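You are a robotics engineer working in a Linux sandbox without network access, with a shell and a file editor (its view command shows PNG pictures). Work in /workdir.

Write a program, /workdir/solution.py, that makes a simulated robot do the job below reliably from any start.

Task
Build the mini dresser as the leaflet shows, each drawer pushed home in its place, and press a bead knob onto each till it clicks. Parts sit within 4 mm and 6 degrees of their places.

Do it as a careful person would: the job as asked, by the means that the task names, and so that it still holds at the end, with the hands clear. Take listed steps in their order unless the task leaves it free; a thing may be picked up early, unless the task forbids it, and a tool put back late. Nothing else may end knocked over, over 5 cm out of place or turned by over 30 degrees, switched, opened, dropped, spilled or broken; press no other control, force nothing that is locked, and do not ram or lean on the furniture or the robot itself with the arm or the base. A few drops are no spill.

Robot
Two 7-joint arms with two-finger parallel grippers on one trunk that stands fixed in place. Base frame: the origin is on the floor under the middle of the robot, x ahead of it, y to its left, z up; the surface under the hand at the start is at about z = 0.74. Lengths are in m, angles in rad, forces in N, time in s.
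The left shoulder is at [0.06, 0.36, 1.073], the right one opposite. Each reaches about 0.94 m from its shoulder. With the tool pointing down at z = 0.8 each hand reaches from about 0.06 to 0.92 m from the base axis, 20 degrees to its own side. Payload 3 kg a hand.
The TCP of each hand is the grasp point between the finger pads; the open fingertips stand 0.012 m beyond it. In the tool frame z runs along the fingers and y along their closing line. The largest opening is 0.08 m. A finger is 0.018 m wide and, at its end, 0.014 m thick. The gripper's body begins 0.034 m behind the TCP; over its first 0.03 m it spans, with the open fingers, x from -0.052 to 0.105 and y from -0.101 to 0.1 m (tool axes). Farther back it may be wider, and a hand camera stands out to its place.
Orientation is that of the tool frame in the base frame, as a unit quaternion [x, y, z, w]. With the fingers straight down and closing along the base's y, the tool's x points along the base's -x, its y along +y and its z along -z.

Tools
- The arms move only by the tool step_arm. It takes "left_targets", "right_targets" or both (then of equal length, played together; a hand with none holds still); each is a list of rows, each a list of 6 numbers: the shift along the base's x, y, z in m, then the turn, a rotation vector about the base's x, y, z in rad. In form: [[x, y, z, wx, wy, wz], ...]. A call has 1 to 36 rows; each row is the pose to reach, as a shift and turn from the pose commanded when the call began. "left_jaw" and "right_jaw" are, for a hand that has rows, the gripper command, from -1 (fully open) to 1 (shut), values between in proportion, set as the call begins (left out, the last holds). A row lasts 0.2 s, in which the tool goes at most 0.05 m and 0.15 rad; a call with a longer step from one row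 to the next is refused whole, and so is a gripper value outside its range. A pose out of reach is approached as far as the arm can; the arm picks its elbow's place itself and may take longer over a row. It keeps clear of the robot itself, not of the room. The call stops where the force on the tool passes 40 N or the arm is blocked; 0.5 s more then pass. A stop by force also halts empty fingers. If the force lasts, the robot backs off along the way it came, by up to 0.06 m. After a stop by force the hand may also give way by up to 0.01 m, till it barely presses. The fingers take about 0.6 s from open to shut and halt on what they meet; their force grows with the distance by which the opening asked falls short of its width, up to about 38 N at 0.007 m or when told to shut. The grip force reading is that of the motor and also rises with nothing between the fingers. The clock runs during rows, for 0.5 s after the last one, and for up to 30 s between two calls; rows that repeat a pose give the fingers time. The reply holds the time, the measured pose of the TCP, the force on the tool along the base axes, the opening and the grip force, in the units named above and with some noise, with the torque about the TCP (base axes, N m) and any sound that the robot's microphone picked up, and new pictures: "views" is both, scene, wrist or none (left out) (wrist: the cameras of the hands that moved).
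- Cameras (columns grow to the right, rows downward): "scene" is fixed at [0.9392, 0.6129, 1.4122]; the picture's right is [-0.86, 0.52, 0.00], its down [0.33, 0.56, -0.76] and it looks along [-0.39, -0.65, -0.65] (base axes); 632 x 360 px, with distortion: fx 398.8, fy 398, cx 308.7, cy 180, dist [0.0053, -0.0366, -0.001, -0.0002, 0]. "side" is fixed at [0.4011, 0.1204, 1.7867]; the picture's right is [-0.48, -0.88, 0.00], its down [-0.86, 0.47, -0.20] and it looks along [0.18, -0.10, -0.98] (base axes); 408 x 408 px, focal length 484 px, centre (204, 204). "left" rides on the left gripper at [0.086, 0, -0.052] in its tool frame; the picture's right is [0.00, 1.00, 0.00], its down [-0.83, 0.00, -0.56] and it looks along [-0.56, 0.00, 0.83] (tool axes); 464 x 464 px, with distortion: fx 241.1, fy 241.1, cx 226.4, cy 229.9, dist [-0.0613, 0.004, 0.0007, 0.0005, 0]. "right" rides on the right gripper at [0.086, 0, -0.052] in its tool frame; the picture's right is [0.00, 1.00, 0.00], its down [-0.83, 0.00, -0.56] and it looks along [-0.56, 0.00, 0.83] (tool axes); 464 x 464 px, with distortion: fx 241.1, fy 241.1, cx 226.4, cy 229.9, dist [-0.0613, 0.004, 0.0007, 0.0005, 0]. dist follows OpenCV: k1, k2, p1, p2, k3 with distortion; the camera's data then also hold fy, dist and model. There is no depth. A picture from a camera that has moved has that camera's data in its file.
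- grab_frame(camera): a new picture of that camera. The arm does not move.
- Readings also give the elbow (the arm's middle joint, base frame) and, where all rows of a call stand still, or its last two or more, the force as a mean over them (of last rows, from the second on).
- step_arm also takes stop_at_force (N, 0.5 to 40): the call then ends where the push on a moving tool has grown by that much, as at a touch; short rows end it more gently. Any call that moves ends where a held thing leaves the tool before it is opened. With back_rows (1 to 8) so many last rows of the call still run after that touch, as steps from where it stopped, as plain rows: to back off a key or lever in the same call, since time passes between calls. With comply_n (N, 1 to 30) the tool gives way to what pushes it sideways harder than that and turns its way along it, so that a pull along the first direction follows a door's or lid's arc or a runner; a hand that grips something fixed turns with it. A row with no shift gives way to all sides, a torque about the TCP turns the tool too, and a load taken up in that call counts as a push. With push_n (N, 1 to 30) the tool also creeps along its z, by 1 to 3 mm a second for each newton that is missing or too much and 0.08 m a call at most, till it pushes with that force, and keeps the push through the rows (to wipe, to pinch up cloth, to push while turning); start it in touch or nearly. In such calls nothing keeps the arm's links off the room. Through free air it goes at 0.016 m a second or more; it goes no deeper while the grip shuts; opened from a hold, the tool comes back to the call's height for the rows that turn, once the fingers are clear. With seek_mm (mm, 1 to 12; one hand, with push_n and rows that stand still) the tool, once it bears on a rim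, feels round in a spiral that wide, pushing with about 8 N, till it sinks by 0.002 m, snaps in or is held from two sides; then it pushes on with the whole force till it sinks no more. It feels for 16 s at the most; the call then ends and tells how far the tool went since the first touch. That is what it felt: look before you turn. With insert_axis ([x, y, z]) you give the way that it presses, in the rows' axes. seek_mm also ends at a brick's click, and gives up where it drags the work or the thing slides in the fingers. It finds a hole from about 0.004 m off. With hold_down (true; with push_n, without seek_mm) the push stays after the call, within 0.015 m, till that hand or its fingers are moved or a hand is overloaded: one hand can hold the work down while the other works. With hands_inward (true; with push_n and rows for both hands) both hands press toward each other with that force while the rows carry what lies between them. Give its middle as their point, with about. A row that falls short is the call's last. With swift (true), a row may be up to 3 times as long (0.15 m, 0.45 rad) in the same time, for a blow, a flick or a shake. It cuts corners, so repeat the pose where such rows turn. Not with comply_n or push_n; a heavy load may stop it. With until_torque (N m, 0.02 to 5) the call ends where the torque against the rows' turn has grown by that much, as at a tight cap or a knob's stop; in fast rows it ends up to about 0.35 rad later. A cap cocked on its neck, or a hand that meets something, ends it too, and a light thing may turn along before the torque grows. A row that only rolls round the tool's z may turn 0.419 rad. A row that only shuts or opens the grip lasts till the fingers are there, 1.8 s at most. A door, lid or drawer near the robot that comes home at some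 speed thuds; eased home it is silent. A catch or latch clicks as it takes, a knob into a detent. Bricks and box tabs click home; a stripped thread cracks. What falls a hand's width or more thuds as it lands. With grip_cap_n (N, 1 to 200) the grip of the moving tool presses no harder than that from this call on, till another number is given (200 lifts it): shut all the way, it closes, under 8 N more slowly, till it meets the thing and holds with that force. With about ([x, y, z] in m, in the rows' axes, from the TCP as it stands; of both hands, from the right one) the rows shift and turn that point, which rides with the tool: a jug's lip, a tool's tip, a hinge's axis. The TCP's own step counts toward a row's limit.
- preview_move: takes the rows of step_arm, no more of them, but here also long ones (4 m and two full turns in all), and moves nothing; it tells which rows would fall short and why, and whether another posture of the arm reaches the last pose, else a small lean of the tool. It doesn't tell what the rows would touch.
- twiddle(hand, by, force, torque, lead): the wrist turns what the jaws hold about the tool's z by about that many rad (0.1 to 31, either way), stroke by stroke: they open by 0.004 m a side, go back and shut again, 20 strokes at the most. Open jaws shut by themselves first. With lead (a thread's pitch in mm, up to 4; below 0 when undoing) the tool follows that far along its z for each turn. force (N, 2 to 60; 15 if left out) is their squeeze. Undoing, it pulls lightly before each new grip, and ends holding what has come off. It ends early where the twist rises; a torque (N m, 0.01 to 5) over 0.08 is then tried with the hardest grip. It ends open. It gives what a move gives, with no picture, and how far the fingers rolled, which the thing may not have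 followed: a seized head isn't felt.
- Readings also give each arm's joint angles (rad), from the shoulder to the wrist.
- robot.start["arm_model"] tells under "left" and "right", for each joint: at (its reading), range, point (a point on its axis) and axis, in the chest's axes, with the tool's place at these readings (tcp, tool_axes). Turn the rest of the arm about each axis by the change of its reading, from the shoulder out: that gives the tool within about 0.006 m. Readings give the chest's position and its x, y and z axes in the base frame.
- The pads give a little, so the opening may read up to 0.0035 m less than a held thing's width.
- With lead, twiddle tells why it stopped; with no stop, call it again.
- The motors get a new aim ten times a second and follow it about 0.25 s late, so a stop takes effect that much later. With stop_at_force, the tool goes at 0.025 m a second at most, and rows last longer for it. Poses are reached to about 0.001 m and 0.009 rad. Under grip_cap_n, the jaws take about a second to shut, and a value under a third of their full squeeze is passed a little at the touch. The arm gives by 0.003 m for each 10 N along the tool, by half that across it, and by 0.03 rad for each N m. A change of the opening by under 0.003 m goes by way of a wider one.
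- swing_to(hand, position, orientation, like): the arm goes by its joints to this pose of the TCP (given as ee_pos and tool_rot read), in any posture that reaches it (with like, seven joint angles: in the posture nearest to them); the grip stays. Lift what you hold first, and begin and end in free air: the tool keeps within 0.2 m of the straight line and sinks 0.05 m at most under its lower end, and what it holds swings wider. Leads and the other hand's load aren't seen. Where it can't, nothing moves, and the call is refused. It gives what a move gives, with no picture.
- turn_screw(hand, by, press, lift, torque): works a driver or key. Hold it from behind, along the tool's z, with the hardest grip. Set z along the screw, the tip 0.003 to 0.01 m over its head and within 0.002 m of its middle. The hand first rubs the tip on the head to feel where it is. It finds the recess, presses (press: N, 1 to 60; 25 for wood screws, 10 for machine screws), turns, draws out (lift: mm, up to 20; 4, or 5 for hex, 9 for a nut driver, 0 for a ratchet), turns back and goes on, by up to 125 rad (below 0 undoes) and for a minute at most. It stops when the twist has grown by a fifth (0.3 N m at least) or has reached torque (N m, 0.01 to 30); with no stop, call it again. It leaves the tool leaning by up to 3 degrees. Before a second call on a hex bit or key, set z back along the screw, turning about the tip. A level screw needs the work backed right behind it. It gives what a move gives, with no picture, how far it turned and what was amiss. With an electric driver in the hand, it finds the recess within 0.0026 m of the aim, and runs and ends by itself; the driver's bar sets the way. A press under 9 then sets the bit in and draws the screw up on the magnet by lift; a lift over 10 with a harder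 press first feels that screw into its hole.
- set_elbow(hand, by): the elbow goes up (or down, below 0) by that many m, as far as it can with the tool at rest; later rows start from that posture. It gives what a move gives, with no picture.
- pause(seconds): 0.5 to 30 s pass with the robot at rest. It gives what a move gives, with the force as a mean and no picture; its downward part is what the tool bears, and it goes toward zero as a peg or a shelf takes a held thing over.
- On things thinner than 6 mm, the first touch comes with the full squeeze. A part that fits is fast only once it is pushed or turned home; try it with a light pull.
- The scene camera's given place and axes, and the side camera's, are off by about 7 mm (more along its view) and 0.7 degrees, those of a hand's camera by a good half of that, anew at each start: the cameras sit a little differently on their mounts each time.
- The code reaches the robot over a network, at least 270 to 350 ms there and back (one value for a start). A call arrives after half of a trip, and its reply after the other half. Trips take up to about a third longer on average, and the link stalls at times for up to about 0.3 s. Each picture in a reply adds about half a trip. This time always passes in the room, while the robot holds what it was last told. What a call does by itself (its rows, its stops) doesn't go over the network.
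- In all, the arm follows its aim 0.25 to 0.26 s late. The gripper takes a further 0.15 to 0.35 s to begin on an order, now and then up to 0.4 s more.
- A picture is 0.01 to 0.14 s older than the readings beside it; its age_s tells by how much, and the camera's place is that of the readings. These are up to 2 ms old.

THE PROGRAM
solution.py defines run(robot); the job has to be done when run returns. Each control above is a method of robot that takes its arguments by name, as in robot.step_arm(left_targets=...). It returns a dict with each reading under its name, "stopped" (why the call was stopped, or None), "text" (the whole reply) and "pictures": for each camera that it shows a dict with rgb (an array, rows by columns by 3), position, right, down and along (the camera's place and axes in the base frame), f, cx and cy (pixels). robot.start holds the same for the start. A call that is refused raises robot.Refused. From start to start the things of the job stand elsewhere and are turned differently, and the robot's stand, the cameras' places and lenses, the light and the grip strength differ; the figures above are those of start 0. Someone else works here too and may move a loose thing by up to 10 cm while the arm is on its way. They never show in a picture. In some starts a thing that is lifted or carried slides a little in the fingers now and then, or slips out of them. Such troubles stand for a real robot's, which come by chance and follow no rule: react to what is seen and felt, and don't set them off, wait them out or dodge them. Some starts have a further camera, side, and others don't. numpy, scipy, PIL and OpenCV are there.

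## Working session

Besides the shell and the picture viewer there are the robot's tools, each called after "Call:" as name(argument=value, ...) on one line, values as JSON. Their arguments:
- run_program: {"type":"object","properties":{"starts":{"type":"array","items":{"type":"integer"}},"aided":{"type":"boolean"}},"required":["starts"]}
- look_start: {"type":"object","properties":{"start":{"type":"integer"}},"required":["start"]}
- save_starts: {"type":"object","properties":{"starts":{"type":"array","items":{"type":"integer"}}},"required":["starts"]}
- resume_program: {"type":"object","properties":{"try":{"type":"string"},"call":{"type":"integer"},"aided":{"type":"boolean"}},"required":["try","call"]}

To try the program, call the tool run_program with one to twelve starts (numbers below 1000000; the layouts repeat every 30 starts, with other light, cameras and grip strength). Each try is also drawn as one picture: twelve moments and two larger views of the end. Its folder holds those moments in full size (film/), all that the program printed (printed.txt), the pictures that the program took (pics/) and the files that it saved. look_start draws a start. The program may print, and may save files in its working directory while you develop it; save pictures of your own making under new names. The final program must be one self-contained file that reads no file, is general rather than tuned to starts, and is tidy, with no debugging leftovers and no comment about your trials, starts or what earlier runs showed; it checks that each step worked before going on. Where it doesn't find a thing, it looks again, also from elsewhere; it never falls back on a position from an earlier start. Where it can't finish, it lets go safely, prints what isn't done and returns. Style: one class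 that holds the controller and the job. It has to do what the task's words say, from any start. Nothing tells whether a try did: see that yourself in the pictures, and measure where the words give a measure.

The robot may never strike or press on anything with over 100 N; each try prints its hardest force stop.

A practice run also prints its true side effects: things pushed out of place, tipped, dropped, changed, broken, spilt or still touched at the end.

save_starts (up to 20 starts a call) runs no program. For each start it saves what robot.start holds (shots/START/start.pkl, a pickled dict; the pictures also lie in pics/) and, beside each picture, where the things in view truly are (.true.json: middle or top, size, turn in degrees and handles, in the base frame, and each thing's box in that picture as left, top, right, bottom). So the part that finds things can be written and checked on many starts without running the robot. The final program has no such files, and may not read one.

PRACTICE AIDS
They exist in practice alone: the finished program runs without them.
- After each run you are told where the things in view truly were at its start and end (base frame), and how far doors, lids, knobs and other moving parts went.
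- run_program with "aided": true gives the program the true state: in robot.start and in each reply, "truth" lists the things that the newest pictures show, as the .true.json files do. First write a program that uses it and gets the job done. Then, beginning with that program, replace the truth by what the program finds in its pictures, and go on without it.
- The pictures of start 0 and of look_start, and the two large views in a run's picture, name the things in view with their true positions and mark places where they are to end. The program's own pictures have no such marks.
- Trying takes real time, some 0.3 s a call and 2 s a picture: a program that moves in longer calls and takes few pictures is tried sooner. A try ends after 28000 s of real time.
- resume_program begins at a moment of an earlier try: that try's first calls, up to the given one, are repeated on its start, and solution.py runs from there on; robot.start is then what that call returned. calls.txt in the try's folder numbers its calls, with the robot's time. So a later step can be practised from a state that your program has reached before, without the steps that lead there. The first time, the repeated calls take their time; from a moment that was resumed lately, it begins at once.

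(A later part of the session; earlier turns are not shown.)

Call:
run_program(starts=[0,1,2,3,4,6], aided=true)

```text
start 0: the program ran to its end; ended at 696 s after 423 calls; force stops 8, the hardest at 53 N; side effects: none; picture: runs/011_start0/film.png
truly, at the start (base frame, m): side panel middle [0.71, 0.232, 0.805], turned 0.0 degrees; middle panel middle [0.71, 0.185, 0.805], turned 0.0 degrees; side panel middle [0.71, 0.138, 0.805], turned -180.0 degrees; wide panel middle [0.62, 0.185, 0.805], turned -90.0 degrees; card shelf middle [0.7, 0.33, 0.759], turned -90.0 degrees; card shelf middle [0.575, 0.33, 0.759], turned -90.0 degrees; dresser top middle [0.51, -0.033, 0.761], turned -176.0 degrees; card drawer middle [0.568, -0.25, 0.769], turned -90.0 degrees; card drawer middle [0.693, -0.16, 0.769], turned -90.0 degrees; card drawer middle [0.568, -0.16, 0.769], turned -90.0 degrees; card drawer middle [0.693, -0.25, 0.769], turned -90.0 degrees; bead knob middle [0.712, -0.34, 0.756], turned -90.0 degrees; bead knob middle [0.652, -0.34, 0.756], turned -90.0 degrees; bead knob middle [0.592, -0.34, 0.756], turned -90.0 degrees; bead knob middle [0.532, -0.34, 0.756], turned -90.0 degrees; mini dresser board middle [0.615, -0.005, 0.75], turned -90.0 degrees
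truly, at the end (base frame, m): side panel middle [0.681, 0.054, 0.809], turned 0.0 degrees; middle panel middle [0.681, -0.004, 0.809], turned 0.0 degrees; side panel middle [0.681, -0.063, 0.809], turned -180.0 degrees; wide panel middle [0.728, -0.004, 0.809], turned -90.0 degrees; card shelf middle [0.683, 0.027, 0.812], turned -90.0 degrees; card shelf middle [0.681, -0.035, 0.813], turned -90.0 degrees; dresser top middle [0.686, -0.004, 0.872], turned -90.0 degrees; card drawer middle [0.679, 0.026, 0.787], turned -91.0 degrees; card drawer middle [0.725, -0.177, 0.769], turned -85.0 degrees; card drawer middle [0.68, 0.027, 0.836], turned -90.0 degrees; card drawer middle [0.694, -0.25, 0.769], turned -90.0 degrees; bead knob middle [0.616, -0.033, 0.756], turned -89.0 degrees; bead knob middle [0.564, 0.021, 0.756], turned -80.0 degrees; bead knob middle [0.639, -0.035, 0.774], turned -90.0 degrees; bead knob middle [0.632, 0.027, 0.787], turned -91.0 degrees; mini dresser board middle [0.615, -0.005, 0.75], turned -90.0 degrees
 0.2, 0.3] w 0.0161 stopped in row 5 (right hand): TOUCH
      dra [ -7  31 787] -91/90 | dra [ -9  31 836] -91/90 | kno [-160    2  756] -90/90 | kno [-48 -29 774] -90/90 | kno [-54  32 787] -91/90
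grip 606.8 [-1.668e-01  4.000e-04  7.637e-01] F [-0.6, 0.1, 0.3] w 0.016 [ 0.47  0.64  0.23  2.09 -1.91  0.55 -0.73]
      kno [-65  30 837] -90/90 | kno [-48 -29 774] -90/90 | kno [-54  32 787] -91/90
    [-63.1  29.6 844.7] [-2.6, 0.6, 0.6] 
    [-62.9  29.6 844.3] [-3.1, -0.9, 1.4] 
    [-61.8  29.1 844.9] [-3.8, -0.5, 1.1] 
    [-61.6  29.1 844.6] [-3.8, 0.3, 1.1] 
    [-60.4  29.1 845. ] [-4.5, 0.1, 2.6] 
    [-58.7  29.  845.6] [-5.0, -1.0, 1.2] 
    [-57.6  29.1 846.3] [-5.4, -0.6, 2.3] 
    [-56.7  29.1 845.9] [-3.3, -0.4, 1.2] 
      pan [ 48   0 809] -90/7 | top [ 13   0 876] -90/5 | kno [-50  29 839] -90/90 | kno [-46 -30 781] -90/86 | kno [-51  32 794] -91/86
      top [  1  -1 872] -90/0 | kno [-121   26  756] -80/0 | kno [-46 -30 774] -90/90 | kno [-53  32 787] -91/90
      kno [  27 -335  756] -90/90 | kno [-121   26  756] -80/0 | kno [-46 -30 774] -90/90 | kno [-53  32 787] -91/90
grip 643.0 [ 0.0295 -0.3355  0.7631] F [0.2, 0.0, -0.3] w 0.0159 [ 0.2   0.79 -0.18  1.75  0.23  0.61 -0.11]
  r 655.0 [-0.1569  0.0016  0.7627] [ 1.2 -0.1  1.7] [0. 0. 0.] F [0.5, 0.0, -0.1] w 0.0159 stopped in row 5 (right hand): TOUCH
      dra [ -6  31 787] -91/90 | dra [ -5  31 836] -90/90 | kno [-159    2  756] -90/90 | kno [-121   26  756] -80/0 | kno [-46 -30 774] -90/90 | kno [-53  32 787] -91/90
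grip 669.5 [-1.660e-01  2.000e-04  7.646e-01] F [-0.1, -0.2, -0.7] w 0.0159 [ 0.46  0.64  0.24  2.09 -1.92  0.56 -0.72]
      kno [-64 -30 837] -89/92 | kno [-121   26  756] -80/0 | kno [-46 -30 774] -90/90 | kno [-53  32 787] -91/90
    [-62.9 -30.2 845.1] [-0.3, 0.4, 0.2] 
    [-62.2 -30.5 844. ] [0.5, 0.4, -0.5] 
    [-61.  -30.  844.6] [0.6, -0.7, -0.7] 
    [-60.1 -30.5 844.6] [0.0, -0.3, 0.5] 
    [-59.5 -29.4 844.8] [-0.2, 0.3, -0.6] 
    [-58.  -29.  845.4] [0.2, 0.1, -0.2] 
    [-57.3 -29.6 844.6] [-0.3, -0.9, -0.6] 
    [-56.7 -28.8 844.4] [-0.2, -0.1, -0.2] 
      pan [ 43   0 809] -90/1 | top [  1  -1 872] -90/0 | kno [-50 -29 837] -90/92 | kno [-121   26  756] -80/0 | kno [-46 -30 774] -90/90 | kno [-53  32 787] -91/90
  l 692.0 [-0.0567 -0.0287  0.8444] [0.  0.1 0. ] [0. 0. 0.] F [0.4, 0.3, 0.0] w 0.0281 heard: thud
      top [  1   1 872] -90/0 | kno [-69 -28 756] -89/90 | kno [-121   26  756] -80/0 | kno [-46 -30 774] -90/90 | kno [-53  32 787] -91/90

start 1: the program ran to its end; ended at 670 s after 428 calls; force stops 6, the hardest at 59 N; side effects: none; picture: runs/011_start1/film.png
truly, at the start (base frame, m): side panel middle [0.61, 0.282, 0.805], turned 0.0 degrees; middle panel middle [0.61, 0.235, 0.805], turned 0.0 degrees; side panel middle [0.61, 0.188, 0.805], turned -180.0 degrees; wide panel middle [0.52, 0.235, 0.805], turned -90.0 degrees; card shelf middle [0.6, 0.38, 0.759], turned -90.0 degrees; card shelf middle [0.475, 0.38, 0.759], turned -90.0 degrees; dresser top middle [0.409, 0.188, 0.761], turned -91.0 degrees; card drawer middle [0.468, -0.2, 0.769], turned -90.0 degrees; card drawer middle [0.593, -0.11, 0.769], turned -90.0 degrees; card drawer middle [0.468, -0.11, 0.769], turned -90.0 degrees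; card drawer middle [0.593, -0.2, 0.769], turned -90.0 degrees; bead knob middle [0.612, -0.29, 0.756], turned -90.0 degrees; bead knob middle [0.552, -0.29, 0.756], turned -90.0 degrees; bead knob middle [0.492, -0.29, 0.756], turned -90.0 degrees; bead knob middle [0.432, -0.29, 0.756], turned -90.0 degrees; grooved plinth middle [0.585, 0.045, 0.757], turned -90.0 degrees
truly, at the end (base frame, m): side panel middle [0.581, 0.104, 0.809], turned 0.0 degrees; middle panel middle [0.581, 0.045, 0.809], turned 0.0 degrees; side panel middle [0.581, -0.013, 0.809], turned -180.0 degrees; wide panel middle [0.628, 0.045, 0.809], turned -90.0 degrees; card shelf middle [0.584, 0.076, 0.813], turned -91.0 degrees; card shelf middle [0.584, 0.014, 0.812], turned -90.0 degrees; dresser top middle [0.586, 0.046, 0.872], turned -90.0 degrees; card drawer middle [0.579, 0.075, 0.787], turned -90.0 degrees; card drawer middle [0.594, -0.11, 0.769], turned -90.0 degrees; card drawer middle [0.58, 0.075, 0.836], turned -90.0 degrees; card drawer middle [0.58, 0.014, 0.836], turned -90.0 degrees; bead knob middle [0.429, 0.066, 0.756], turned 42.0 degrees; bead knob middle [0.541, 0.016, 0.774], turned -90.0 degrees; bead knob middle [0.531, 0.075, 0.787], turned -90.0 degrees; mini dresser board middle [0.515, 0.045, 0.75], turned -90.0 degrees; grooved plinth middle [0.586, 0.045, 0.757], turned -90.0 degrees
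1.2  30.1 844.4] [-2.5, -0.2, 0.3] 
    [-61.   29.7 844.1] [-3.3, 1.0, 1.2] 
    [-60.1  29.8 844.6] [-4.3, 0.2, 0.8] 
    [-59.7  29.9 844.5] [-4.0, 0.1, 1.6] 
    [-58.1  29.5 844.8] [-5.5, -0.3, 3.0] 
    [-57.   29.7 845. ] [-6.6, 0.9, 2.6] 
      pan [ 47   1 809] -90/5 | top [ 10   0 875] -90/4 | kno [-52  30 838] -90/89 | kno [-43 -29 778] -90/88 | kno [-53  32 791] -91/89 | pli [  1   0 759] -90/2
  l 607.2 [-0.058   0.0297  0.8457] [-1.   0.   0.7] [0.1 0.1 0.1] F [-0.2, 1.3, 0.2] w 0.0281 heard: thud
      top [  1  -1 872] -90/0 | kno [-160   24  756] 50/90 | kno [-44 -29 774] -90/90 | kno [-55  32 787] -92/91
      kno [  27 -335  756] -90/90 | kno [-160   24  756] 50/90 | kno [-44 -29 774] -90/90 | kno [-55  32 787] -92/91
grip 619.2 [ 0.0284 -0.3344  0.7628] F [0.3, 0.4, 0.5] w 0.0162 [ 0.48  0.62 -0.32  2.13  0.42  0.46 -0.17]
  r 626.9 [-0.1577  0.0012  0.7767] [0.3 1.2 9.2] [0.1 0.5 0. ] F [-1.4, -0.6, 3.9] w 0.0162 stopped in row 4 (right hand): the force on the tool passed its limit at 40 N (the readings are from after the stop)
  r 628.2 [-0.1578  0.0011  0.7767] [-0.1 -0.1  9. ] [-0.1  0.  -0.1] F [-0.4, 0.1, 0.8] w 0.0162 stopped in row 3 (right hand): TOUCH
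      dra [ -6  31 787] -91/90 | dra [ -5  31 836] -90/90 | dra [ -7 -31 836] -89/90 | kno [-159    1  756] -90/90 | kno [-160   26  756] 50/90 | kno [-44 -29 774] -90/90 | kno [-55  32 787] -92/91
  l 640.3 [-1.686e-01 -2.000e-04  7.769e-01] [-1.6 -0.2 12.4] [ 1.9 -0.4  0.3] F [0.8, -0.7, 0.3] w 0.04 stopped in row 1 (left hand): the force on the tool passed its limit at 59 N (the readings are from after the stop)
grip 642.5 [-1.675e-01 -2.000e-04  7.754e-01] F [0.0, -0.6, 0.8] w 0.0 [ 0.37  0.46  0.4   2.44 -2.01  0.68 -0.54]
      kno [-155    0  756] -90/90 | kno [-156   21  756] 42/90 | kno [-44 -29 774] -90/90 | kno [-55  32 787] -92/91
    [-61.6 -29.2 844.5] [0.1, 0.3, 1.5] 
    [-60.7 -29.  844.4] [-0.1, 0.6, 0.7] 
    [-59.9 -28.9 844.9] [0.0, -0.6, 1.2] 
    [-59.3 -29.3 844.8] [-1.6, -1.1, 1.2] 
    [-58.9 -29.6 844.7] [-3.3, 0.7, 1.5] 
    [-58.9 -29.8 844.6] [-3.2, -0.1, 2.3] 
    [-58.6 -29.9 845.3] [-5.8, 1.6, 4.7] 
    [-58.2 -29.9 845.6] [-7.1, 0.6, 5.2] 
      pan [ 44   0 809] -90/2 | top [  4  -1 872] -90/1 | kno [-155    0  756] -90/90 | kno [-156   21  756] 42/90 | kno [-44 -29 774] -90/90 | kno [-54  31 787] -91/91
      top [  1   1 872] -90/0 | kno [-155    0  756] -90/90 | kno [-156   21  756] 42/90 | kno [-44 -29 774] -90/90 | kno [-54  30 787] -90/91

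start 2: the program ran to its end; ended at 678 s after 422 calls; force stops 20, the hardest at 72 N; side effects: none; picture: runs/011_start2/film.png
truly, at the start (base frame, m): side panel middle [0.56, 0.282, 0.805], turned 0.0 degrees; middle panel middle [0.56, 0.235, 0.805], turned 0.0 degrees; side panel middle [0.56, 0.188, 0.805], turned -180.0 degrees; wide panel middle [0.47, 0.235, 0.805], turned -90.0 degrees; card shelf middle [0.55, 0.38, 0.759], turned -90.0 degrees; card shelf middle [0.425, 0.38, 0.759], turned -90.0 degrees; dresser top middle [0.338, 0.125, 0.761], turned 87.0 degrees; card drawer middle [0.418, -0.2, 0.769], turned -90.0 degrees; card drawer middle [0.543, -0.11, 0.769], turned -90.0 degrees; card drawer middle [0.418, -0.11, 0.769], turned -90.0 degrees; card drawer middle [0.543, -0.2, 0.769], turned -90.0 degrees; bead knob middle [0.562, -0.29, 0.756], turned -90.0 degrees; bead knob middle [0.502, -0.29, 0.756], turned -90.0 degrees; bead knob middle [0.442, -0.29, 0.756], turned -90.0 degrees; bead knob middle [0.382, -0.29, 0.756], turned -90.0 degrees; mini dresser leaflet middle [0.743, 0.083, 0.873], turned -87.0 degrees
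truly, at the end (base frame, m): side panel middle [0.604, 0.092, 0.809], turned 4.0 degrees; middle panel middle [0.608, 0.033, 0.809], turned 4.0 degrees; side panel middle [0.612, -0.025, 0.809], turned -176.0 degrees; wide panel middle [0.654, 0.036, 0.809], turned -86.0 degrees; card shelf middle [0.607, 0.065, 0.813], turned -87.0 degrees; card shelf middle [0.61, 0.003, 0.812], turned -86.0 degrees; dresser top middle [0.614, 0.032, 0.875], turned -86.0 degrees; card drawer middle [0.604, 0.063, 0.787], turned -86.0 degrees; card drawer middle [0.63, -0.121, 0.769], turned -86.0 degrees; card drawer middle [0.489, 0.072, 0.769], turned -89.0 degrees; card drawer middle [0.515, 0.018, 0.782], turned -90.0 degrees; bead knob middle [0.66, -0.299, 0.756], turned -86.0 degrees; bead knob middle [0.6, -0.303, 0.756], turned -86.0 degrees; bead knob middle [0.464, -0.004, 0.756], turned 112.0 degrees; bead knob middle [0.452, 0.032, 0.756], turned -33.0 degrees; mini dresser board middle [0.542, 0.029, 0.75], turned -86.0 degrees
[-71.5 -31.8 795.2] [-7.1, -1.4, 2.3] 
      pan [119  -9 809] -86/0 | top [ 79 -13 875] -86/3 | kno [-71 -49 756] 112/90 | kno [-83 -13 756] -33/90
      top [ 79 -13 875] -86/3 | kno [-71 -49 756] 112/90 | kno [-83 -13 756] -33/90
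      kno [ 125 -344  756] -86/90 | kno [  65 -348  756] -86/90 | kno [-71 -49 756] 112/90 | kno [-83 -13 756] -33/90
grip 565.6 [-0.0305 -0.3351  0.7625] F [-0.6, 0.0, -0.3] w 0.0 [ 0.37  0.42 -0.15  2.51  0.29  0.22 -0.05]
      dra [ 69  18 787] -86/90 | dra [-46  27 769] -89/90 | dra [-20 -27 782] -90/89 | kno [-71 -49 756] 112/90 | kno [-83 -13 756] -33/90
grip 589.2 [-1.678e-01 -4.000e-04  7.639e-01] F [0.1, -0.3, -0.7] w 0.0 [-1.35 -0.67  2.28  2.41 -2.05  0.15  0.02]
      kno [-71 -49 756] 112/90 | kno [-83 -13 756] -33/90
    [-62.   30.5 844. ] [-0.1, -0.3, 0.4] 
    [-61.1  30.  844. ] [0.3, 0.4, -0.1] 
    [-59.8  30.1 844.1] [-0.2, 0.4, -0.7] 
    [-58.9  29.2 844.1] [0.9, 0.0, 0.5] 
    [-57.9  29.  844.1] [0.8, -0.2, 0.6] 
    [-56.9  28.8 844. ] [-0.1, 0.3, 0.8] 
    [-55.8  28.8 844.2] [-0.8, -0.2, -0.3] 
    [-55.9  29.7 844. ] [0.4, 0.3, -0.3] 
      pan [119  -9 809] -86/0 | top [ 79 -13 875] -86/3 | kno [-71 -49 756] 112/90 | kno [-83 -13 756] -33/90
      top [ 79 -13 875] -86/3 | kno [-71 -49 756] 112/90 | kno [-83 -13 756] -33/90
      kno [ 125 -344  756] -86/90 | kno [  65 -348  756] -86/90 | kno [-71 -49 756] 112/90 | kno [-83 -13 756] -33/90
grip 625.4 [ 0.0285 -0.3349  0.7626] F [0.1, -0.2, -0.5] w 0.0 [ 0.44  0.52 -0.25  2.31  0.36  0.35 -0.12]
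  r 635.3 [-1.583e-01  2.000e-04  7.605e-01] [ 0.  -0.6  0.2] [0. 0. 0.] F [-0.5, 0.8, -0.4] w 0.0 stopped in row 5 (right hand): TOUCH
      dra [ 69  18 787] -86/90 | dra [-46  27 769] -89/90 | dra [-20 -27 782] -90/89 | kno [-71 -49 756] 112/90 | kno [-83 -13 756] -33/90
grip 649.9 [-0.1665  0.0014  0.7649] F [0.6, 0.3, 0.5] w 0.0001 [-1.35 -0.66  2.28  2.41 -2.06  0.16  0.03]
      kno [-71 -49 756] 112/90 | kno [-83 -13 756] -33/90
    [-61.9 -31.  843.9] [0.3, 0.1, -0.7] 
    [-61.2 -31.1 844. ] [0.4, 0.4, -0.3] 
    [-60.  -29.9 844.9] [0.0, -0.6, 0.2] 
    [-59.1 -30.3 845.2] [0.3, -1.1, -0.6] 
    [-58.1 -30.6 845.1] [0.9, -0.2, 0.6] 
    [-57.  -30.4 844.7] [-0.2, 0.1, 0.3] 
    [-55.6 -30.7 844.9] [0.8, 1.5, -0.1] 
    [-54.8 -30.6 844.9] [0.2, 0.6, 0.3] 
      pan [119  -9 809] -86/0 | top [ 79 -13 875] -86/3 | kno [-71 -49 756] 112/90 | kno [-83 -13 756] -33/90
      top [ 79 -13 875] -86/3 | kno [-71 -49 756] 112/90 | kno [-83 -13 756] -33/90

start 3: the program ran to its end; ended at 659 s after 418 calls; force stops 4, the hardest at 48 N; side effects: none; picture: runs/011_start3/film.png
truly, at the start (base frame, m): side panel middle [0.76, 0.282, 0.805], turned 0.0 degrees; middle panel middle [0.76, 0.235, 0.805], turned 0.0 degrees; side panel middle [0.76, 0.188, 0.805], turned -180.0 degrees; wide panel middle [0.67, 0.235, 0.805], turned -90.0 degrees; card shelf middle [0.75, 0.38, 0.759], turned -90.0 degrees; card shelf middle [0.625, 0.38, 0.759], turned -90.0 degrees; dresser top middle [0.572, 0.07, 0.761], turned -27.0 degrees; card drawer middle [0.618, -0.2, 0.769], turned -90.0 degrees; card drawer middle [0.743, -0.11, 0.769], turned -90.0 degrees; card drawer middle [0.618, -0.11, 0.769], turned -90.0 degrees; card drawer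 middle [0.743, -0.2, 0.769], turned -90.0 degrees; bead knob middle [0.761, -0.29, 0.756], turned -90.0 degrees; bead knob middle [0.701, -0.29, 0.756], turned -90.0 degrees; bead knob middle [0.641, -0.29, 0.756], turned -90.0 degrees; bead knob middle [0.581, -0.29, 0.756], turned -90.0 degrees; mini dresser board middle [0.665, 0.045, 0.75], turned -90.0 degrees
truly, at the end (base frame, m): side panel middle [0.731, 0.102, 0.809], turned 0.0 degrees; middle panel middle [0.731, 0.044, 0.809], turned 0.0 degrees; side panel middle [0.731, -0.014, 0.809], turned -180.0 degrees; wide panel middle [0.778, 0.045, 0.809], turned -90.0 degrees; card shelf middle [0.733, 0.075, 0.813], turned -90.0 degrees; card shelf middle [0.731, 0.014, 0.813], turned -90.0 degrees; dresser top middle [0.737, 0.044, 0.872], turned -90.0 degrees; card drawer middle [0.729, 0.076, 0.787], turned -90.0 degrees; card drawer middle [0.743, -0.11, 0.769], turned -90.0 degrees; card drawer middle [0.729, 0.075, 0.836], turned -90.0 degrees; card drawer middle [0.73, 0.013, 0.836], turned -90.0 degrees; bead knob middle [0.684, 0.013, 0.836], turned -90.0 degrees; bead knob middle [0.647, 0.096, 0.756], turned 75.0 degrees; bead knob middle [0.688, 0.015, 0.774], turned -90.0 degrees; bead knob middle [0.682, 0.076, 0.787], turned -90.0 degrees; mini dresser board middle [0.665, 0.045, 0.75], turned -90.0 degrees
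 [ 1.7 -0.3  4.9] [-0.1  0.1  0.1] F [0.5, -0.9, -0.1] w 0.0165 stopped in row 5 (right hand): TOUCH
      dra [ -7  31 787] -91/90 | dra [ -9  31 836] -91/90 | dra [ -7 -30 836] -90/90 | kno [-159   -1  756] -90/90 | kno [-49 -29 774] -90/90 | kno [-53  32 787] -91/90
grip 576.9 [-1.665e-01 -6.000e-04  7.653e-01] F [0.7, 0.6, -0.2] w 0.0161 [ 0.32  0.66  0.23  2.05 -2.04  0.48 -0.74]
      kno [-64  30 836] -89/90 | kno [-49 -29 774] -90/90 | kno [-53  32 787] -91/90
  l 584.7 [-0.0651  0.0297  0.8445] [-2.1 -0.5  0.5] [ 0.4 -0.1 -0.3] F [-0.7, 0.3, 0.5] w 0.0161 stopped in row 5 (left hand): TOUCH
    [-64.4  30.1 844.6] [-1.6, -0.5, 0.0] 
    [-63.6  30.1 844.6] [-4.0, -0.1, 0.6] 
    [-62.8  29.6 845. ] [-3.3, -0.6, 1.8] 
    [-62.   29.1 844.8] [-6.0, 0.1, 2.3] 
    [-61.8  29.1 844.4] [-4.6, 0.5, 2.2] 
    [-60.7  28.8 844.9] [-5.8, 0.7, 2.6] 
    [-59.7  29.1 845.2] [-4.7, -0.4, 2.0] 
    [-58.8  29.1 844.9] [-6.5, 0.1, 4.2] 
      pan [ 48   1 809] -90/6 | top [ 12   0 876] -90/5 | kno [-51  29 836] -90/90 | kno [-47 -30 780] -90/87 | kno [-51  31 793] -91/87
      top [  1   0 872] -90/0 | kno [-88  51 756] 75/90 | kno [-48 -30 774] -90/90 | kno [-54  31 787] -90/90
      kno [  27 -335  756] -90/90 | kno [-88  51 756] 75/90 | kno [-48 -30 774] -90/90 | kno [-54  31 787] -90/90
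grip 613.7 [ 0.0287 -0.3352  0.7626] F [0.4, 0.1, 0.9] w 0.0164 [ 0.19  0.92 -0.11  1.49  0.13  0.73  0.03]
  r 622.8 [-0.1568  0.0013  0.7625] [-0.1  0.   4.2] [-0.1  0.1  0.1] F [0.7, -0.1, 0.3] w 0.0164 stopped in row 4 (right hand): TOUCH
      dra [ -7  31 787] -90/90 | dra [ -6  30 836] -90/90 | dra [-10 -31 836] -91/90 | kno [-159    1  756] -90/90 | kno [-88  51 756] 75/90 | kno [-48 -30 774] -90/90 | kno [-54  31 787] -90/90
grip 637.5 [-1.671e-01 -4.000e-04  7.656e-01] F [-0.2, 0.4, -0.3] w 0.0158 [ 0.32  0.66  0.24  2.06 -2.    0.48 -0.77]
      kno [-63 -30 835] -90/90 | kno [-88  51 756] 75/90 | kno [-48 -30 774] -90/90 | kno [-54  31 787] -90/90
    [-61.3 -32.4 845.7] [-1.1, 0.5, -0.4] 
    [-60.2 -31.6 845.7] [-0.9, -0.8, 0.5] 
    [-60.2 -31.6 845.7] [-1.4, -0.8, 0.9] 
    [-59.4 -31.2 846.1] [-1.3, 0.6, 0.7] 
    [-58.  -31.4 846.6] [-2.7, 0.2, 0.6] heard: snap
      pan [ 44   0 809] -90/2 | top [  4   0 873] -90/1 | kno [-49 -31 837] -90/90 | kno [-88  51 756] 75/90 | kno [-47 -30 774] -90/90 | kno [-53  31 787] -90/90
      top [  2  -1 872] -90/0 | kno [-51 -32 836] -90/90 | kno [-88  51 756] 75/90 | kno [-47 -30 774] -90/90 | kno [-53  31 787] -90/90

start 4: the program ran to its end; ended at 654 s after 423 calls; force stops 3, the hardest at 47 N; side effects: none; picture: runs/011_start4/film.png
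truly, at the start (base frame, m): side panel middle [0.61, 0.332, 0.805], turned 0.0 degrees; middle panel middle [0.61, 0.285, 0.805], turned 0.0 degrees; side panel middle [0.61, 0.238, 0.805], turned -180.0 degrees; wide panel middle [0.52, 0.285, 0.805], turned -90.0 degrees; card shelf middle [0.6, 0.43, 0.759], turned -90.0 degrees; card shelf middle [0.475, 0.43, 0.759], turned -90.0 degrees; dresser top middle [0.415, 0.075, 0.761], turned -162.0 degrees; card drawer middle [0.468, -0.15, 0.769], turned -90.0 degrees; card drawer middle [0.593, -0.06, 0.769], turned -90.0 degrees; card drawer middle [0.468, -0.06, 0.769], turned -90.0 degrees; card drawer middle [0.593, -0.15, 0.769], turned -90.0 degrees; bead knob middle [0.612, -0.24, 0.756], turned -90.0 degrees; bead knob middle [0.552, -0.24, 0.756], turned -90.0 degrees; bead knob middle [0.492, -0.24, 0.756], turned -90.0 degrees; bead knob middle [0.432, -0.24, 0.756], turned -90.0 degrees; mini dresser board middle [0.515, 0.095, 0.75], turned -90.0 degrees
truly, at the end (base frame, m): side panel middle [0.602, 0.155, 0.809], turned -1.0 degrees; middle panel middle [0.601, 0.097, 0.809], turned -1.0 degrees; side panel middle [0.599, 0.038, 0.809], turned 179.0 degrees; wide panel middle [0.648, 0.095, 0.809], turned -91.0 degrees; card shelf middle [0.605, 0.127, 0.812], turned -91.0 degrees; card shelf middle [0.602, 0.065, 0.813], turned -91.0 degrees; dresser top middle [0.609, 0.098, 0.877], turned -90.0 degrees; card drawer middle [0.599, 0.127, 0.787], turned -91.0 degrees; card drawer middle [0.61, -0.059, 0.769], turned -91.0 degrees; card drawer middle [0.499, 0.156, 0.773], turned -80.0 degrees; card drawer middle [0.6, 0.065, 0.836], turned -91.0 degrees; bead knob middle [0.536, 0.065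, 0.756], turned -94.0 degrees; bead knob middle [0.447, 0.097, 0.756], turned -97.0 degrees; bead knob middle [0.464, 0.088, 0.756], turned 130.0 degrees; bead knob middle [0.487, 0.111, 0.756], turned -8.0 degrees; mini dresser board middle [0.535, 0.097, 0.75], turned -91.0 degrees
[0.3, -0.1, -0.1] w 0.0162 stopped in row 4 (right hand): TOUCH
      dra [ 14  32 787] -92/90 | dra [-61  61 792] -58/162 | dra [ 14 -29 836] -92/90 | kno [-146   -1  756] -92/90 | kno [-121   -7  756] 131/90 | kno [-98  16 756] -8/90
grip 568.4 [-1.666e-01 -1.000e-04  7.645e-01] F [0.4, -0.3, -0.2] w 0.0 [-0.07  0.53  0.7   2.53 -2.2   0.79 -0.55]
      kno [-142   -2  756] -98/90 | kno [-121   -7  756] 131/90 | kno [-98  16 756] -8/90
    [-61.1  29.6 845.1] [0.0, 0.4, -0.5] 
    [-60.4  28.9 845.2] [-0.6, -0.9, -1.0] 
    [-59.5  28.9 845.3] [-0.4, -1.0, 0.5] 
    [-59.1  29.3 845.2] [-0.6, -0.6, 2.4] 
    [-58.4  28.7 844.9] [-0.2, -1.5, 2.9] 
    [-57.6  28.7 845.2] [-1.8, -1.1, 0.9] 
    [-56.3  28.8 845.2] [-3.1, -2.8, 1.8] 
    [-56.2  28.8 845.2] [-2.6, -2.1, 1.0] 
      pan [ 63   1 809] -91/2 | top [ 25   5 879] -92/0 | kno [-142   -2  756] -98/90 | kno [-121   -7  756] 131/90 | kno [-98  16 756] -8/90
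      top [ 24   3 877] -90/3 | kno [-142   -2  756] -98/90 | kno [-121   -7  756] 131/90 | kno [-98  16 756] -8/90
      kno [  40 -334  756] -91/90 | kno [-142   -2  756] -98/90 | kno [-121   -7  756] 131/90 | kno [-98  16 756] -8/90
grip 603.0 [ 0.0299 -0.3348  0.7634] F [0.9, 0.5, 0.5] w 0.0163 [ 0.43  0.62 -0.19  2.11  0.27  0.45  0.03]
  r 612.5 [-0.1587  0.0014  0.7708] [-0.1  0.3  6. ] [ 0.   0.  -0.1] F [-0.4, -1.3, 1.2] w 0.0162 stopped in row 3 (right hand): TOUCH
      dra [ 14  32 787] -91/90 | dra [-86  61 773] -80/96 | dra [ 15 -30 836] -91/90 | kno [-161    3  756] -99/180 | kno [-138    2  756] -97/90 | kno [-121   -7  756] 130/90 | kno [-98  16 756] -8/90
grip 627.6 [-1.664e-01  4.000e-04  7.651e-01] F [0.0, 0.3, 0.3] w 0.0163 [-0.1   0.54  0.73  2.54 -2.2   0.8  -0.56]
      kno [-68 -31 837] -93/179 | kno [-138    2  756] -97/90 | kno [-121   -7  756] 130/90 | kno [-98  16 756] -8/90
    [-60.6 -30.6 843.9] [0.0, 0.8, -0.3] 
    [-60.  -30.1 843.6] [0.0, -0.3, -0.2] 
    [-58.5 -29.8 843.7] [0.4, -0.5, -1.5] 
    [-57.8 -28.9 844. ] [0.8, 0.2, 1.2] 
    [-57.  -29.6 844.8] [-0.2, -0.4, 0.5] 
    [-56.3 -30.5 844.6] [-0.5, 0.2, -0.6] 
    [-55.  -30.3 844.8] [0.7, -0.1, -0.6] 
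    [-53.3 -30.1 844.8] [-0.3, -0.2, 0.3] 
      pan [ 63   0 809] -91/2 | top [ 24   3 877] -90/3 | kno [-49 -30 837] -94/179 | kno [-138    2  756] -97/90 | kno [-121   -7  756] 130/90 | kno [-98  16 756] -8/90
      top [ 24   3 877] -90/3 | kno [-49 -30 756] -94/180 | kno [-138    2  756] -97/90 | kno [-121   -7  756] 130/90 | kno [-98  16 756] -8/90

start 6: the program ran to its end; ended at 717 s after 427 calls; force stops 6, the hardest at 45 N; side effects: none; picture: runs/011_start6/film.png
truly, at the start (base frame, m): side panel middle [0.66, 0.332, 0.805], turned 0.0 degrees; middle panel middle [0.66, 0.285, 0.805], turned 0.0 degrees; side panel middle [0.66, 0.238, 0.805], turned -180.0 degrees; wide panel middle [0.57, 0.285, 0.805], turned -90.0 degrees; card shelf middle [0.65, 0.43, 0.759], turned -90.0 degrees; card shelf middle [0.525, 0.43, 0.759], turned -90.0 degrees; dresser top middle [0.424, 0.262, 0.761], turned 91.0 degrees; card drawer middle [0.518, -0.15, 0.769], turned -90.0 degrees; card drawer middle [0.643, -0.06, 0.769], turned -90.0 degrees; card drawer middle [0.518, -0.06, 0.769], turned -90.0 degrees; card drawer middle [0.643, -0.15, 0.769], turned -90.0 degrees; bead knob middle [0.661, -0.24, 0.756], turned -90.0 degrees; bead knob middle [0.601, -0.24, 0.756], turned -90.0 degrees; bead knob middle [0.541, -0.24, 0.756], turned -90.0 degrees; bead knob middle [0.481, -0.24, 0.756], turned -90.0 degrees; mini dresser leaflet middle [0.847, 0.062, 0.873], turned -87.0 degrees
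truly, at the end (base frame, m): side panel middle [0.645, 0.175, 0.809], turned 2.0 degrees; middle panel middle [0.646, 0.118, 0.809], turned 2.0 degrees; side panel middle [0.649, 0.06, 0.809], turned -179.0 degrees; wide panel middle [0.693, 0.119, 0.809], turned -88.0 degrees; card shelf middle [0.645, 0.148, 0.812], turned -88.0 degrees; card shelf middle [0.646, 0.087, 0.812], turned -88.0 degrees; dresser top middle [0.643, 0.124, 0.879], turned -83.0 degrees; card drawer middle [0.643, 0.148, 0.787], turned -87.0 degrees; card drawer middle [0.46, 0.234, 0.769], turned -90.0 degrees; card drawer middle [0.547, 0.003, 0.769], turned -79.0 degrees; card drawer middle [0.551, -0.145, 0.769], turned -93.0 degrees; bead knob middle [0.686, -0.211, 0.756], turned -89.0 degrees; bead knob middle [0.625, -0.205, 0.756], turned 135.0 degrees; bead knob middle [0.566, -0.214, 0.756], turned -89.0 degrees; bead knob middle [0.506, -0.222, 0.756], turned -89.0 degrees; mini dresser board middle [0.581, 0.116, 0.75], turned -88.0 degrees
 -2.2   0.53 -0.45]
      
  l 569.0 [-0.0666 -0.0301  0.7946] [-3.6  0.2 -0.4] [-0.1 -0.1  0.4] F [0.1, -0.1, 0.2] w 0.0001 stopped in row 5 (left hand): TOUCH
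    [-66.5 -29.4 793.7] [-0.3, 0.2, 0.1] 
    [-65.  -29.5 793.9] [-0.1, 0.2, -0.1] 
    [-64.4 -29.6 794.3] [0.2, -1.6, 0.8] 
    [-62.8 -29.5 794.1] [1.0, 0.5, 0.9] 
    [-61.5 -29.4 794.3] [0.4, -0.1, 0.1] 
    [-61.  -29.7 794.6] [-0.3, 0.5, 0.6] 
    [-59.7 -29.7 794.4] [0.3, -0.3, 0.6] 
    [-58.9 -29.6 793.5] [0.4, -0.7, -0.6] 
      pan [ 58  24 809] -88/0 | top [  8  29 879] -83/0
      top [  8  29 879] -83/0
      kno [  51 -306  756] -89/90 | kno [ -10 -300  756] 135/90 | kno [ -69 -309  756] -89/90 | kno [-129 -317  756] -89/90
grip 598.4 [-0.0304 -0.3344  0.7624] F [0.1, -1.0, -0.1] w 0.0 [ 0.35  0.59 -0.11  2.15  0.16  0.42  0.1 ]
  r 609.4 [-0.1584  0.0008  0.7602] [ 0.1 -0.1  2.9] [0. 0. 0.] F [0.7, -0.8, 0.8] w 0.0 stopped in row 5 (right hand): TOUCH
      dra [  8  53 787] -87/90 | dra [-88 -92 769] -79/90
grip 625.1 [-0.1665  0.      0.7657] F [-0.1, -0.3, 0.2] w 0.0002 [ 0.38  0.47  0.22  2.39 -2.22  0.55 -0.45]
      
    [-61.4  30.5 844.5] [0.6, -0.3, 0.0] 
    [-61.4  30.5 844.5] [-0.7, 0.0, 0.4] 
    [-59.9  30.5 844.5] [-0.2, -0.8, 0.3] 
    [-59.1  30.  844.5] [0.0, -0.3, 0.3] 
    [-58.6  30.5 844.7] [-0.4, -0.1, 0.4] 
    [-57.3  30.6 844.5] [0.2, 0.4, -0.1] 
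    [-56.2  30.2 844.8] [-0.7, 0.3, 0.0] 
    [-55.6  30.7 844.5] [0.0, -0.1, 0.5] 
      pan [ 58  24 809] -88/0 | top [  8  29 879] -83/0
      top [  8  29 879] -83/0
      kno [  51 -306  756] -89/90 | kno [ -10 -300  756] 135/90 | kno [ -69 -309  756] -89/90 | kno [-129 -317  756] -89/90
grip 661.7 [ 0.029  -0.3351  0.7625] F [1.0, -0.9, -0.2] w 0.0 [ 0.38  0.71 -0.18  1.92  0.22  0.53  0.06]
  r 673.7 [-0.1575  0.0014  0.7603] [0.3 0.3 3. ] [0. 0. 0.] F [-0.2, 0.2, 0.2] w 0.0 stopped in row 5 (right hand): TOUCH
      dra [  8  53 787] -87/90 | dra [-88 -92 769] -79/90
grip 688.3 [-1.670e-01  1.000e-04  7.642e-01] F [0.2, -0.1, -0.7] w 0.0 [ 0.34  0.48  0.25  2.39 -2.22  0.56 -0.47]
      
    [-62.4 -30.3 843.8] [-0.1, 0.0, -0.2] 
    [-60.8 -30.2 843.5] [-0.9, 1.0, 0.2] 
    [-60.3 -31.  843.7] [0.5, -0.7, 0.5] 
    [-59.1 -30.4 843.8] [-0.1, 1.3, 0.7] 
    [-57.5 -30.2 843.6] [0.8, -0.1, -0.4] 
    [-57.5 -30.2 843.7] [-0.4, 0.1, -0.3] 
    [-56.1 -30.4 842.8] [0.7, -0.8, 0.8] 
    [-55.5 -29.7 842.9] [0.6, -0.2, 0.3] 
      pan [ 58  24 809] -88/0 | top [  8  29 879] -83/0
      top [  8  29 879] -83/0
```

```bash
cd /workdir; for s in 0 1 2 3 4 6; do echo "== $s"; grep -v "TOUCH$" runs/011_start$s/printed.txt | grep -E "^  [lr] " | sed 's/stopped in //; s/ (the readings are from after the stop)//; s/the force on the tool passed its limit/LIMIT/; s/ F \[[^]]*\]//' | cut -c1-190 | head -8; done
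```

```text
== 0
  l 140.6 [-0.0224  0.3345  0.7621] [ 0.1 -0.5 -1.4] [-0.   0.7  0.1] w 0.0801 row 2 (left hand): LIMIT at 40 N
  r 269.6 [ 0.0139 -0.1492  0.8274] [ 5.9  5.8 34.4] [ 5.2 -0.9  1. ] w 0.0796 row 2 (right hand): LIMIT at 53 N
  r 271.3 [ 0.0176 -0.1471  0.8253] [ 9.6  7.9 48.3] [ 7.  -2.2  1.3] w 0.0796 row 5 (right hand): LIMIT at 50 N
  r 272.6 [ 0.0199 -0.1513  0.8233] [11.9  3.7 50.3] [ 7.9 -1.8  1.1] w 0.0796 row 2 (right hand): LIMIT at 50 N
  r 393.8 [ 0.0063 -0.2441  0.8018] [-1.7  0.9  8.8] [0.3 0.  0.1] w 0.0794 row 2 (right hand): LIMIT at 40 N
  r 395.4 [ 0.0147 -0.2418  0.8005] [ 6.7  3.2 23.5] [ 2.4 -0.3  0.5] w 0.0796 row 3 (right hand): LIMIT at 41 N
  r 396.7 [ 0.0152 -0.2416  0.8005] [ 7.2  3.4 27.5] [ 2.6 -1.1  0.6] w 0.0796 row 1 (right hand): LIMIT at 45 N
  r 413.3 [-0.1598  0.0027  0.8411] [-0.6  0.3 -5.9] [ 0.2 -0.2 -0.1] w 0.0802 row 2 (left hand): LIMIT at 40 N (hand on the other arm)
== 1
  r 262.7 [ 0.0091 -0.1548  0.8339] [ 1.1  0.2 40.9] [0.7 0.  0. ] w 0.0795 row 2 (right hand): LIMIT at 40 N
  r 264.4 [ 0.0135 -0.1501  0.8259] [ 5.5  4.9 48.9] [ 7.  -1.3  1.1] w 0.0795 row 5 (right hand): LIMIT at 49 N
  r 265.6 [ 0.0165 -0.1517  0.8245] [ 8.5  3.3 51.5] [ 6.8 -1.8  1.4] w 0.0795 row 2 (right hand): LIMIT at 45 N
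  r 338.9 [-0.1611  0.0018  0.8518] [-1.5  0.6 -1.3] [ 0.1 -0.2 -0.1] w 0.0798 row 2 (left hand): LIMIT at 40 N
  l 607.2 [-0.058   0.0297  0.8457] [-1.   0.   0.7] [0.1 0.1 0.1] w 0.0281 heard: thud
  r 626.9 [-0.1577  0.0012  0.7767] [0.3 1.2 9.2] [0.1 0.5 0. ] w 0.0162 row 4 (right hand): LIMIT at 40 N
  l 640.3 [-1.686e-01 -2.000e-04  7.769e-01] [-1.6 -0.2 12.4] [ 1.9 -0.4  0.3] w 0.04 row 1 (left hand): LIMIT at 59 N
== 2
  r 273.3 [ 0.0089 -0.1564  0.8343] [ 0.9 -1.4 41.3] [0.5 0.1 0.1] w 0.0795 row 2 (right hand): LIMIT at 40 N
  r 274.9 [ 0.0123 -0.1518  0.8265] [ 4.3  3.2 49.5] [ 5.8 -1.3  1.3] w 0.0795 row 4 (right hand): LIMIT at 46 N
  r 276.1 [ 0.0168 -0.1537  0.8261] [ 8.8  1.3 53.1] [ 8.1 -2.4  2.1] w 0.0795 row 2 (right hand): LIMIT at 55 N
  l 365.1 [-0.1435  0.0309  0.8407] [-1.5  0.7 -0.8] [ 0.1 -0.1 -0.2] w 0.0001 row 2 (left hand): the held thing left the tool
  r 404.2 [-0.1558  0.002   0.8061] [ 4.2  2.  28.1] [ 0.9 -0.3 -0.3] w 0.0517 row 4 (right hand): LIMIT at 45 N
  l 415.9 [-2.095e-01 -3.000e-04  8.104e-01] [ 0.5 -0.3  7.4] [ 0.1 -0.2  0.1] w 0.0801 row 3 (left hand): LIMIT at 40 N
  l 417.2 [-0.2045 -0.0034  0.8081] [-9.5 -3.4 35.1] [-1.1 -1.   0. ] w 0.0801 row 2 (left hand): LIMIT at 48 N
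  l 418.3 [-0.2034 -0.0027  0.8079] [-8.4 -2.7 34.9] [-1.2 -1.2  0.1] w 0.0801 row 2 (left hand): LIMIT at 40 N
== 3
  l 139.6 [-0.0223  0.333   0.763 ] [ 0.2 -2.  -0.5] [ 0.1 -0.2  0.2] w 0.0801 row 2 (left hand): LIMIT at 40 N
  r 266.9 [ 0.0143 -0.1501  0.8282] [ 6.3  4.9 35.2] [ 4.4 -0.9  1.3] w 0.0796 row 2 (right hand): LIMIT at 44 N
  r 268.8 [ 0.0172 -0.1479  0.8244] [ 9.2  7.1 47.4] [ 7.7 -2.1  1.3] w 0.0796 row 5 (right hand): LIMIT at 48 N
  r 270.1 [ 0.0207 -0.1498  0.8243] [12.7  5.2 51.3] [ 7.2 -2.3  1.4] w 0.0796 row 2 (right hand): LIMIT at 46 N
== 4
  r 261.4 [ 0.0087 -0.1531  0.8345] [ 0.7  1.9 41.5] [ 0.5 -0.2 -0.2] w 0.0796 row 2 (right hand): LIMIT at 40 N
  r 263.0 [ 0.0126 -0.1494  0.826 ] [ 4.6  5.6 49. ] [ 6.1 -1.   0.8] w 0.0796 row 5 (right hand): LIMIT at 46 N
  r 264.2 [ 0.0159 -0.1478  0.824 ] [ 7.9  7.2 51. ] [ 7.5 -1.8  1.4] w 0.0796 row 2 (right hand): LIMIT at 47 N
== 6
  l 112.0 [-0.1478  0.3344  0.7624] [-0.3 -0.6 -1.1] [ 0.2  0.1 -0.6] w 0.08 row 2 (left hand): LIMIT at 40 N
  r 286.1 [ 0.0154 -0.157   0.8225] [ 7.4 -2.  29.5] [ 4.4 -0.9  0.6] w 0.0794 row 2 (right hand): LIMIT at 41 N
  r 289.5 [ 0.0025 -0.1474  0.7628] [ -5.5   7.6 -10.2] [-2.2  1.6  0.6] w 0.0794 row 1 (right hand): LIMIT at 40 N
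  r 343.5 [-0.1176 -0.1554  0.7963] [-0.6 -0.4  3.3] [0.  0.2 0.2] w 0.0802 row 2 (right hand): LIMIT at 40 N
  r 345.9 [-0.1164 -0.1462  0.7934] [ 0.6  8.8 20.4] [ 3.8 -0.3  1. ] w 0.0802 row 1 (right hand): LIMIT at 45 N
  r 359.9 [-1.622e-01  5.000e-04  8.632e-01] [-0.3  0.9 -8. ] [ 0.3 -0.1 -0.3] w 0.0796 row 2 (left hand): LIMIT at 40 N
  l 365.8 [-2.154e-01 -6.000e-04  8.940e-01] [-0.4 -0.6  1. ] [-0.2  0.  -0. ] w 0.0795 heard: thud
  r 414.5 [-0.1602 -0.2458  0.8401] [-0.2 -0.8  0.1] [ 0.1 -0.3 -0.1] w 0.0001 row 5 (right hand): the held thing left the tool
```

```bash
cd /workdir; for s in 1 2 4 6; do echo "== $s"; grep -v "TOUCH$" runs/011_start$s/printed.txt | awk '/^grip/{n++} n<=7' | grep -E "^ {5}|^down" | sed 's/ F \[.*//; s/pan \[ *25 *[12][0-9][0-9] 805\][^|]*|//g' | awk '{ $1=$1; print }' | cut -c1-150 | awk 'NR%3==0||NR>12'; done
```

```text
== 1
pan [ 42 0 809] -90/0
pan [ -5 -58 809] -180/0 | pan [ 42 0 809] -90/0
pan [ -5 0 809] 0/0 | pan [ -5 -58 809] -180/0 | pan [ 42 0 809] -90/0
pan [ -5 58 809] 0/0 | pan [ -5 -1 809] 0/0 | pan [ -5 -58 809] -180/0 | pan [ 42 0 809] -90/0
she [-96 -29 814] -90/1
pan [ 42 0 809] -90/0 | she [ -4 -31 812] -90/0
she [-95 30 816] -90/1 | she [ -4 -31 812] -90/0
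pan [ 42 0 809] -90/0 | she [ -3 30 812] -90/0 | she [ -4 -31 812] -90/0
top [-176 143 761] -91/0
pan [ -5 58 809] 0/0 | pan [ -5 0 809] 0/0 | pan [ -5 -58 809] -180/0 | pan [ 42 0 809] -90/0 | top [ -1 -1 886] -91/0
down 190.7 [-1.000e-04 -7.000e-04 8.841e-01]
pan [ 42 0 809] -90/0 | top [ 0 -1 872] -91/0
dra [-117 -245 769] -90/90 | dra [ 8 -155 769] -90/90 | dra [-117 -155 769] -90/90 | dra [ 8 -245 769] -90/90
== 2
pan [ 41 1 809] -90/0
pan [ -6 -57 809] -180/0 | pan [ 41 1 809] -90/0
pan [ -6 1 809] 0/0 | pan [ -6 -57 809] -180/0 | pan [ 41 1 809] -90/0
pan [ -5 59 809] 0/0 | pan [ -6 1 809] 0/0 | pan [ -6 -57 809] -180/0 | pan [ 41 1 809] -90/0
she [-95 -31 816] -90/3
pan [ 42 1 809] -89/0 | she [ -4 -31 812] -90/0
she [-94 30 816] -91/1 | she [ -4 -31 812] -90/0
pan [ 42 1 809] -89/0 | she [ -3 31 812] -90/0 | she [ -4 -29 812] -90/0
top [-197 80 761] 87/0
pan [ -5 58 809] 0/0 | pan [ -4 1 809] 0/0 | pan [ -4 -56 809] -180/1 | pan [ 42 1 809] -89/0 | top [ 0 -1 880] -89/1
down 196.6 [ 0. -0.0011 0.8962]
pan [ 42 1 809] -89/0 | top [ 0 0 875] -89/3
dra [-117 -245 769] -90/90 | dra [ 8 -155 769] -90/90 | dra [-117 -155 769] -90/90 | dra [ 8 -245 769] -90/90
== 4
pan [ 42 -3 814] -90/5
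pan [ -5 -57 809] -180/0 | pan [ 42 -3 814] -90/5
pan [ -5 1 809] 0/0 | pan [ -5 -58 809] -180/0 | pan [ 41 -3 814] -90/5
pan [ -5 59 809] 0/0 | pan [ -5 1 809] 0/0 | pan [ -5 -58 809] -180/0 | pan [ 41 -3 814] -90/5
she [-94 -30 814] -89/5
pan [ 42 -3 814] -90/5 | she [ -4 -30 812] -90/0
she [-94 30 816] -90/0 | she [ -4 -30 812] -90/0
pan [ 42 -3 814] -90/5 | she [ -3 30 812] -90/0 | she [ -4 -30 812] -90/0
top [-170 -20 761] -162/0
pan [ -5 59 809] 0/0 | pan [ -4 1 809] 0/0 | pan [ -4 -56 809] -180/1 | pan [ 42 1 809] -90/0 | top [ -1 0 885] -90/0
down 189.0 [-9.000e-04 -2.000e-04 8.916e-01]
pan [ 42 1 809] -90/0 | top [ -1 0 875] -89/3
dra [-117 -245 769] -90/90 | dra [ 8 -155 769] -90/90 | dra [-117 -155 769] -90/90 | dra [ 8 -245 769] -90/90
== 6
pan [ 41 0 809] -90/0
pan [ -5 -58 809] 180/0 | pan [ 41 0 809] -90/0
pan [ -4 0 809] 0/0 | pan [ -5 -58 809] -180/0 | pan [ 41 0 809] -90/0
pan [ -5 58 809] 0/0 | pan [ -4 0 809] 0/0 | pan [ -5 -58 809] -180/0 | pan [ 41 0 809] -90/0
she [-94 -30 813] -90/4
pan [ 42 0 809] -90/0 | she [ -5 -30 812] -90/0
she [-95 30 816] -90/1 | she [ -5 -30 812] -90/0
pan [ 42 0 809] -90/0 | she [ -4 30 812] -90/0 | she [ -5 -30 812] -90/0
top [-211 167 761] 91/0
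pan [ -4 58 809] 0/0 | pan [ -4 0 809] 0/0 | pan [ -4 -58 809] -180/0 | pan [ 42 0 809] -90/0 | top [ 0 1 885] -90/0
down 208.1 [-2.000e-04 1.700e-03 8.907e-01]
pan [ 42 0 809] -90/0 | top [ 0 1 875] -90/3
dra [-117 -245 769] -90/90 | dra [ 8 -155 769] -90/90 | dra [-117 -155 769] -90/90 | dra [ 8 -245 769] -90/90
```

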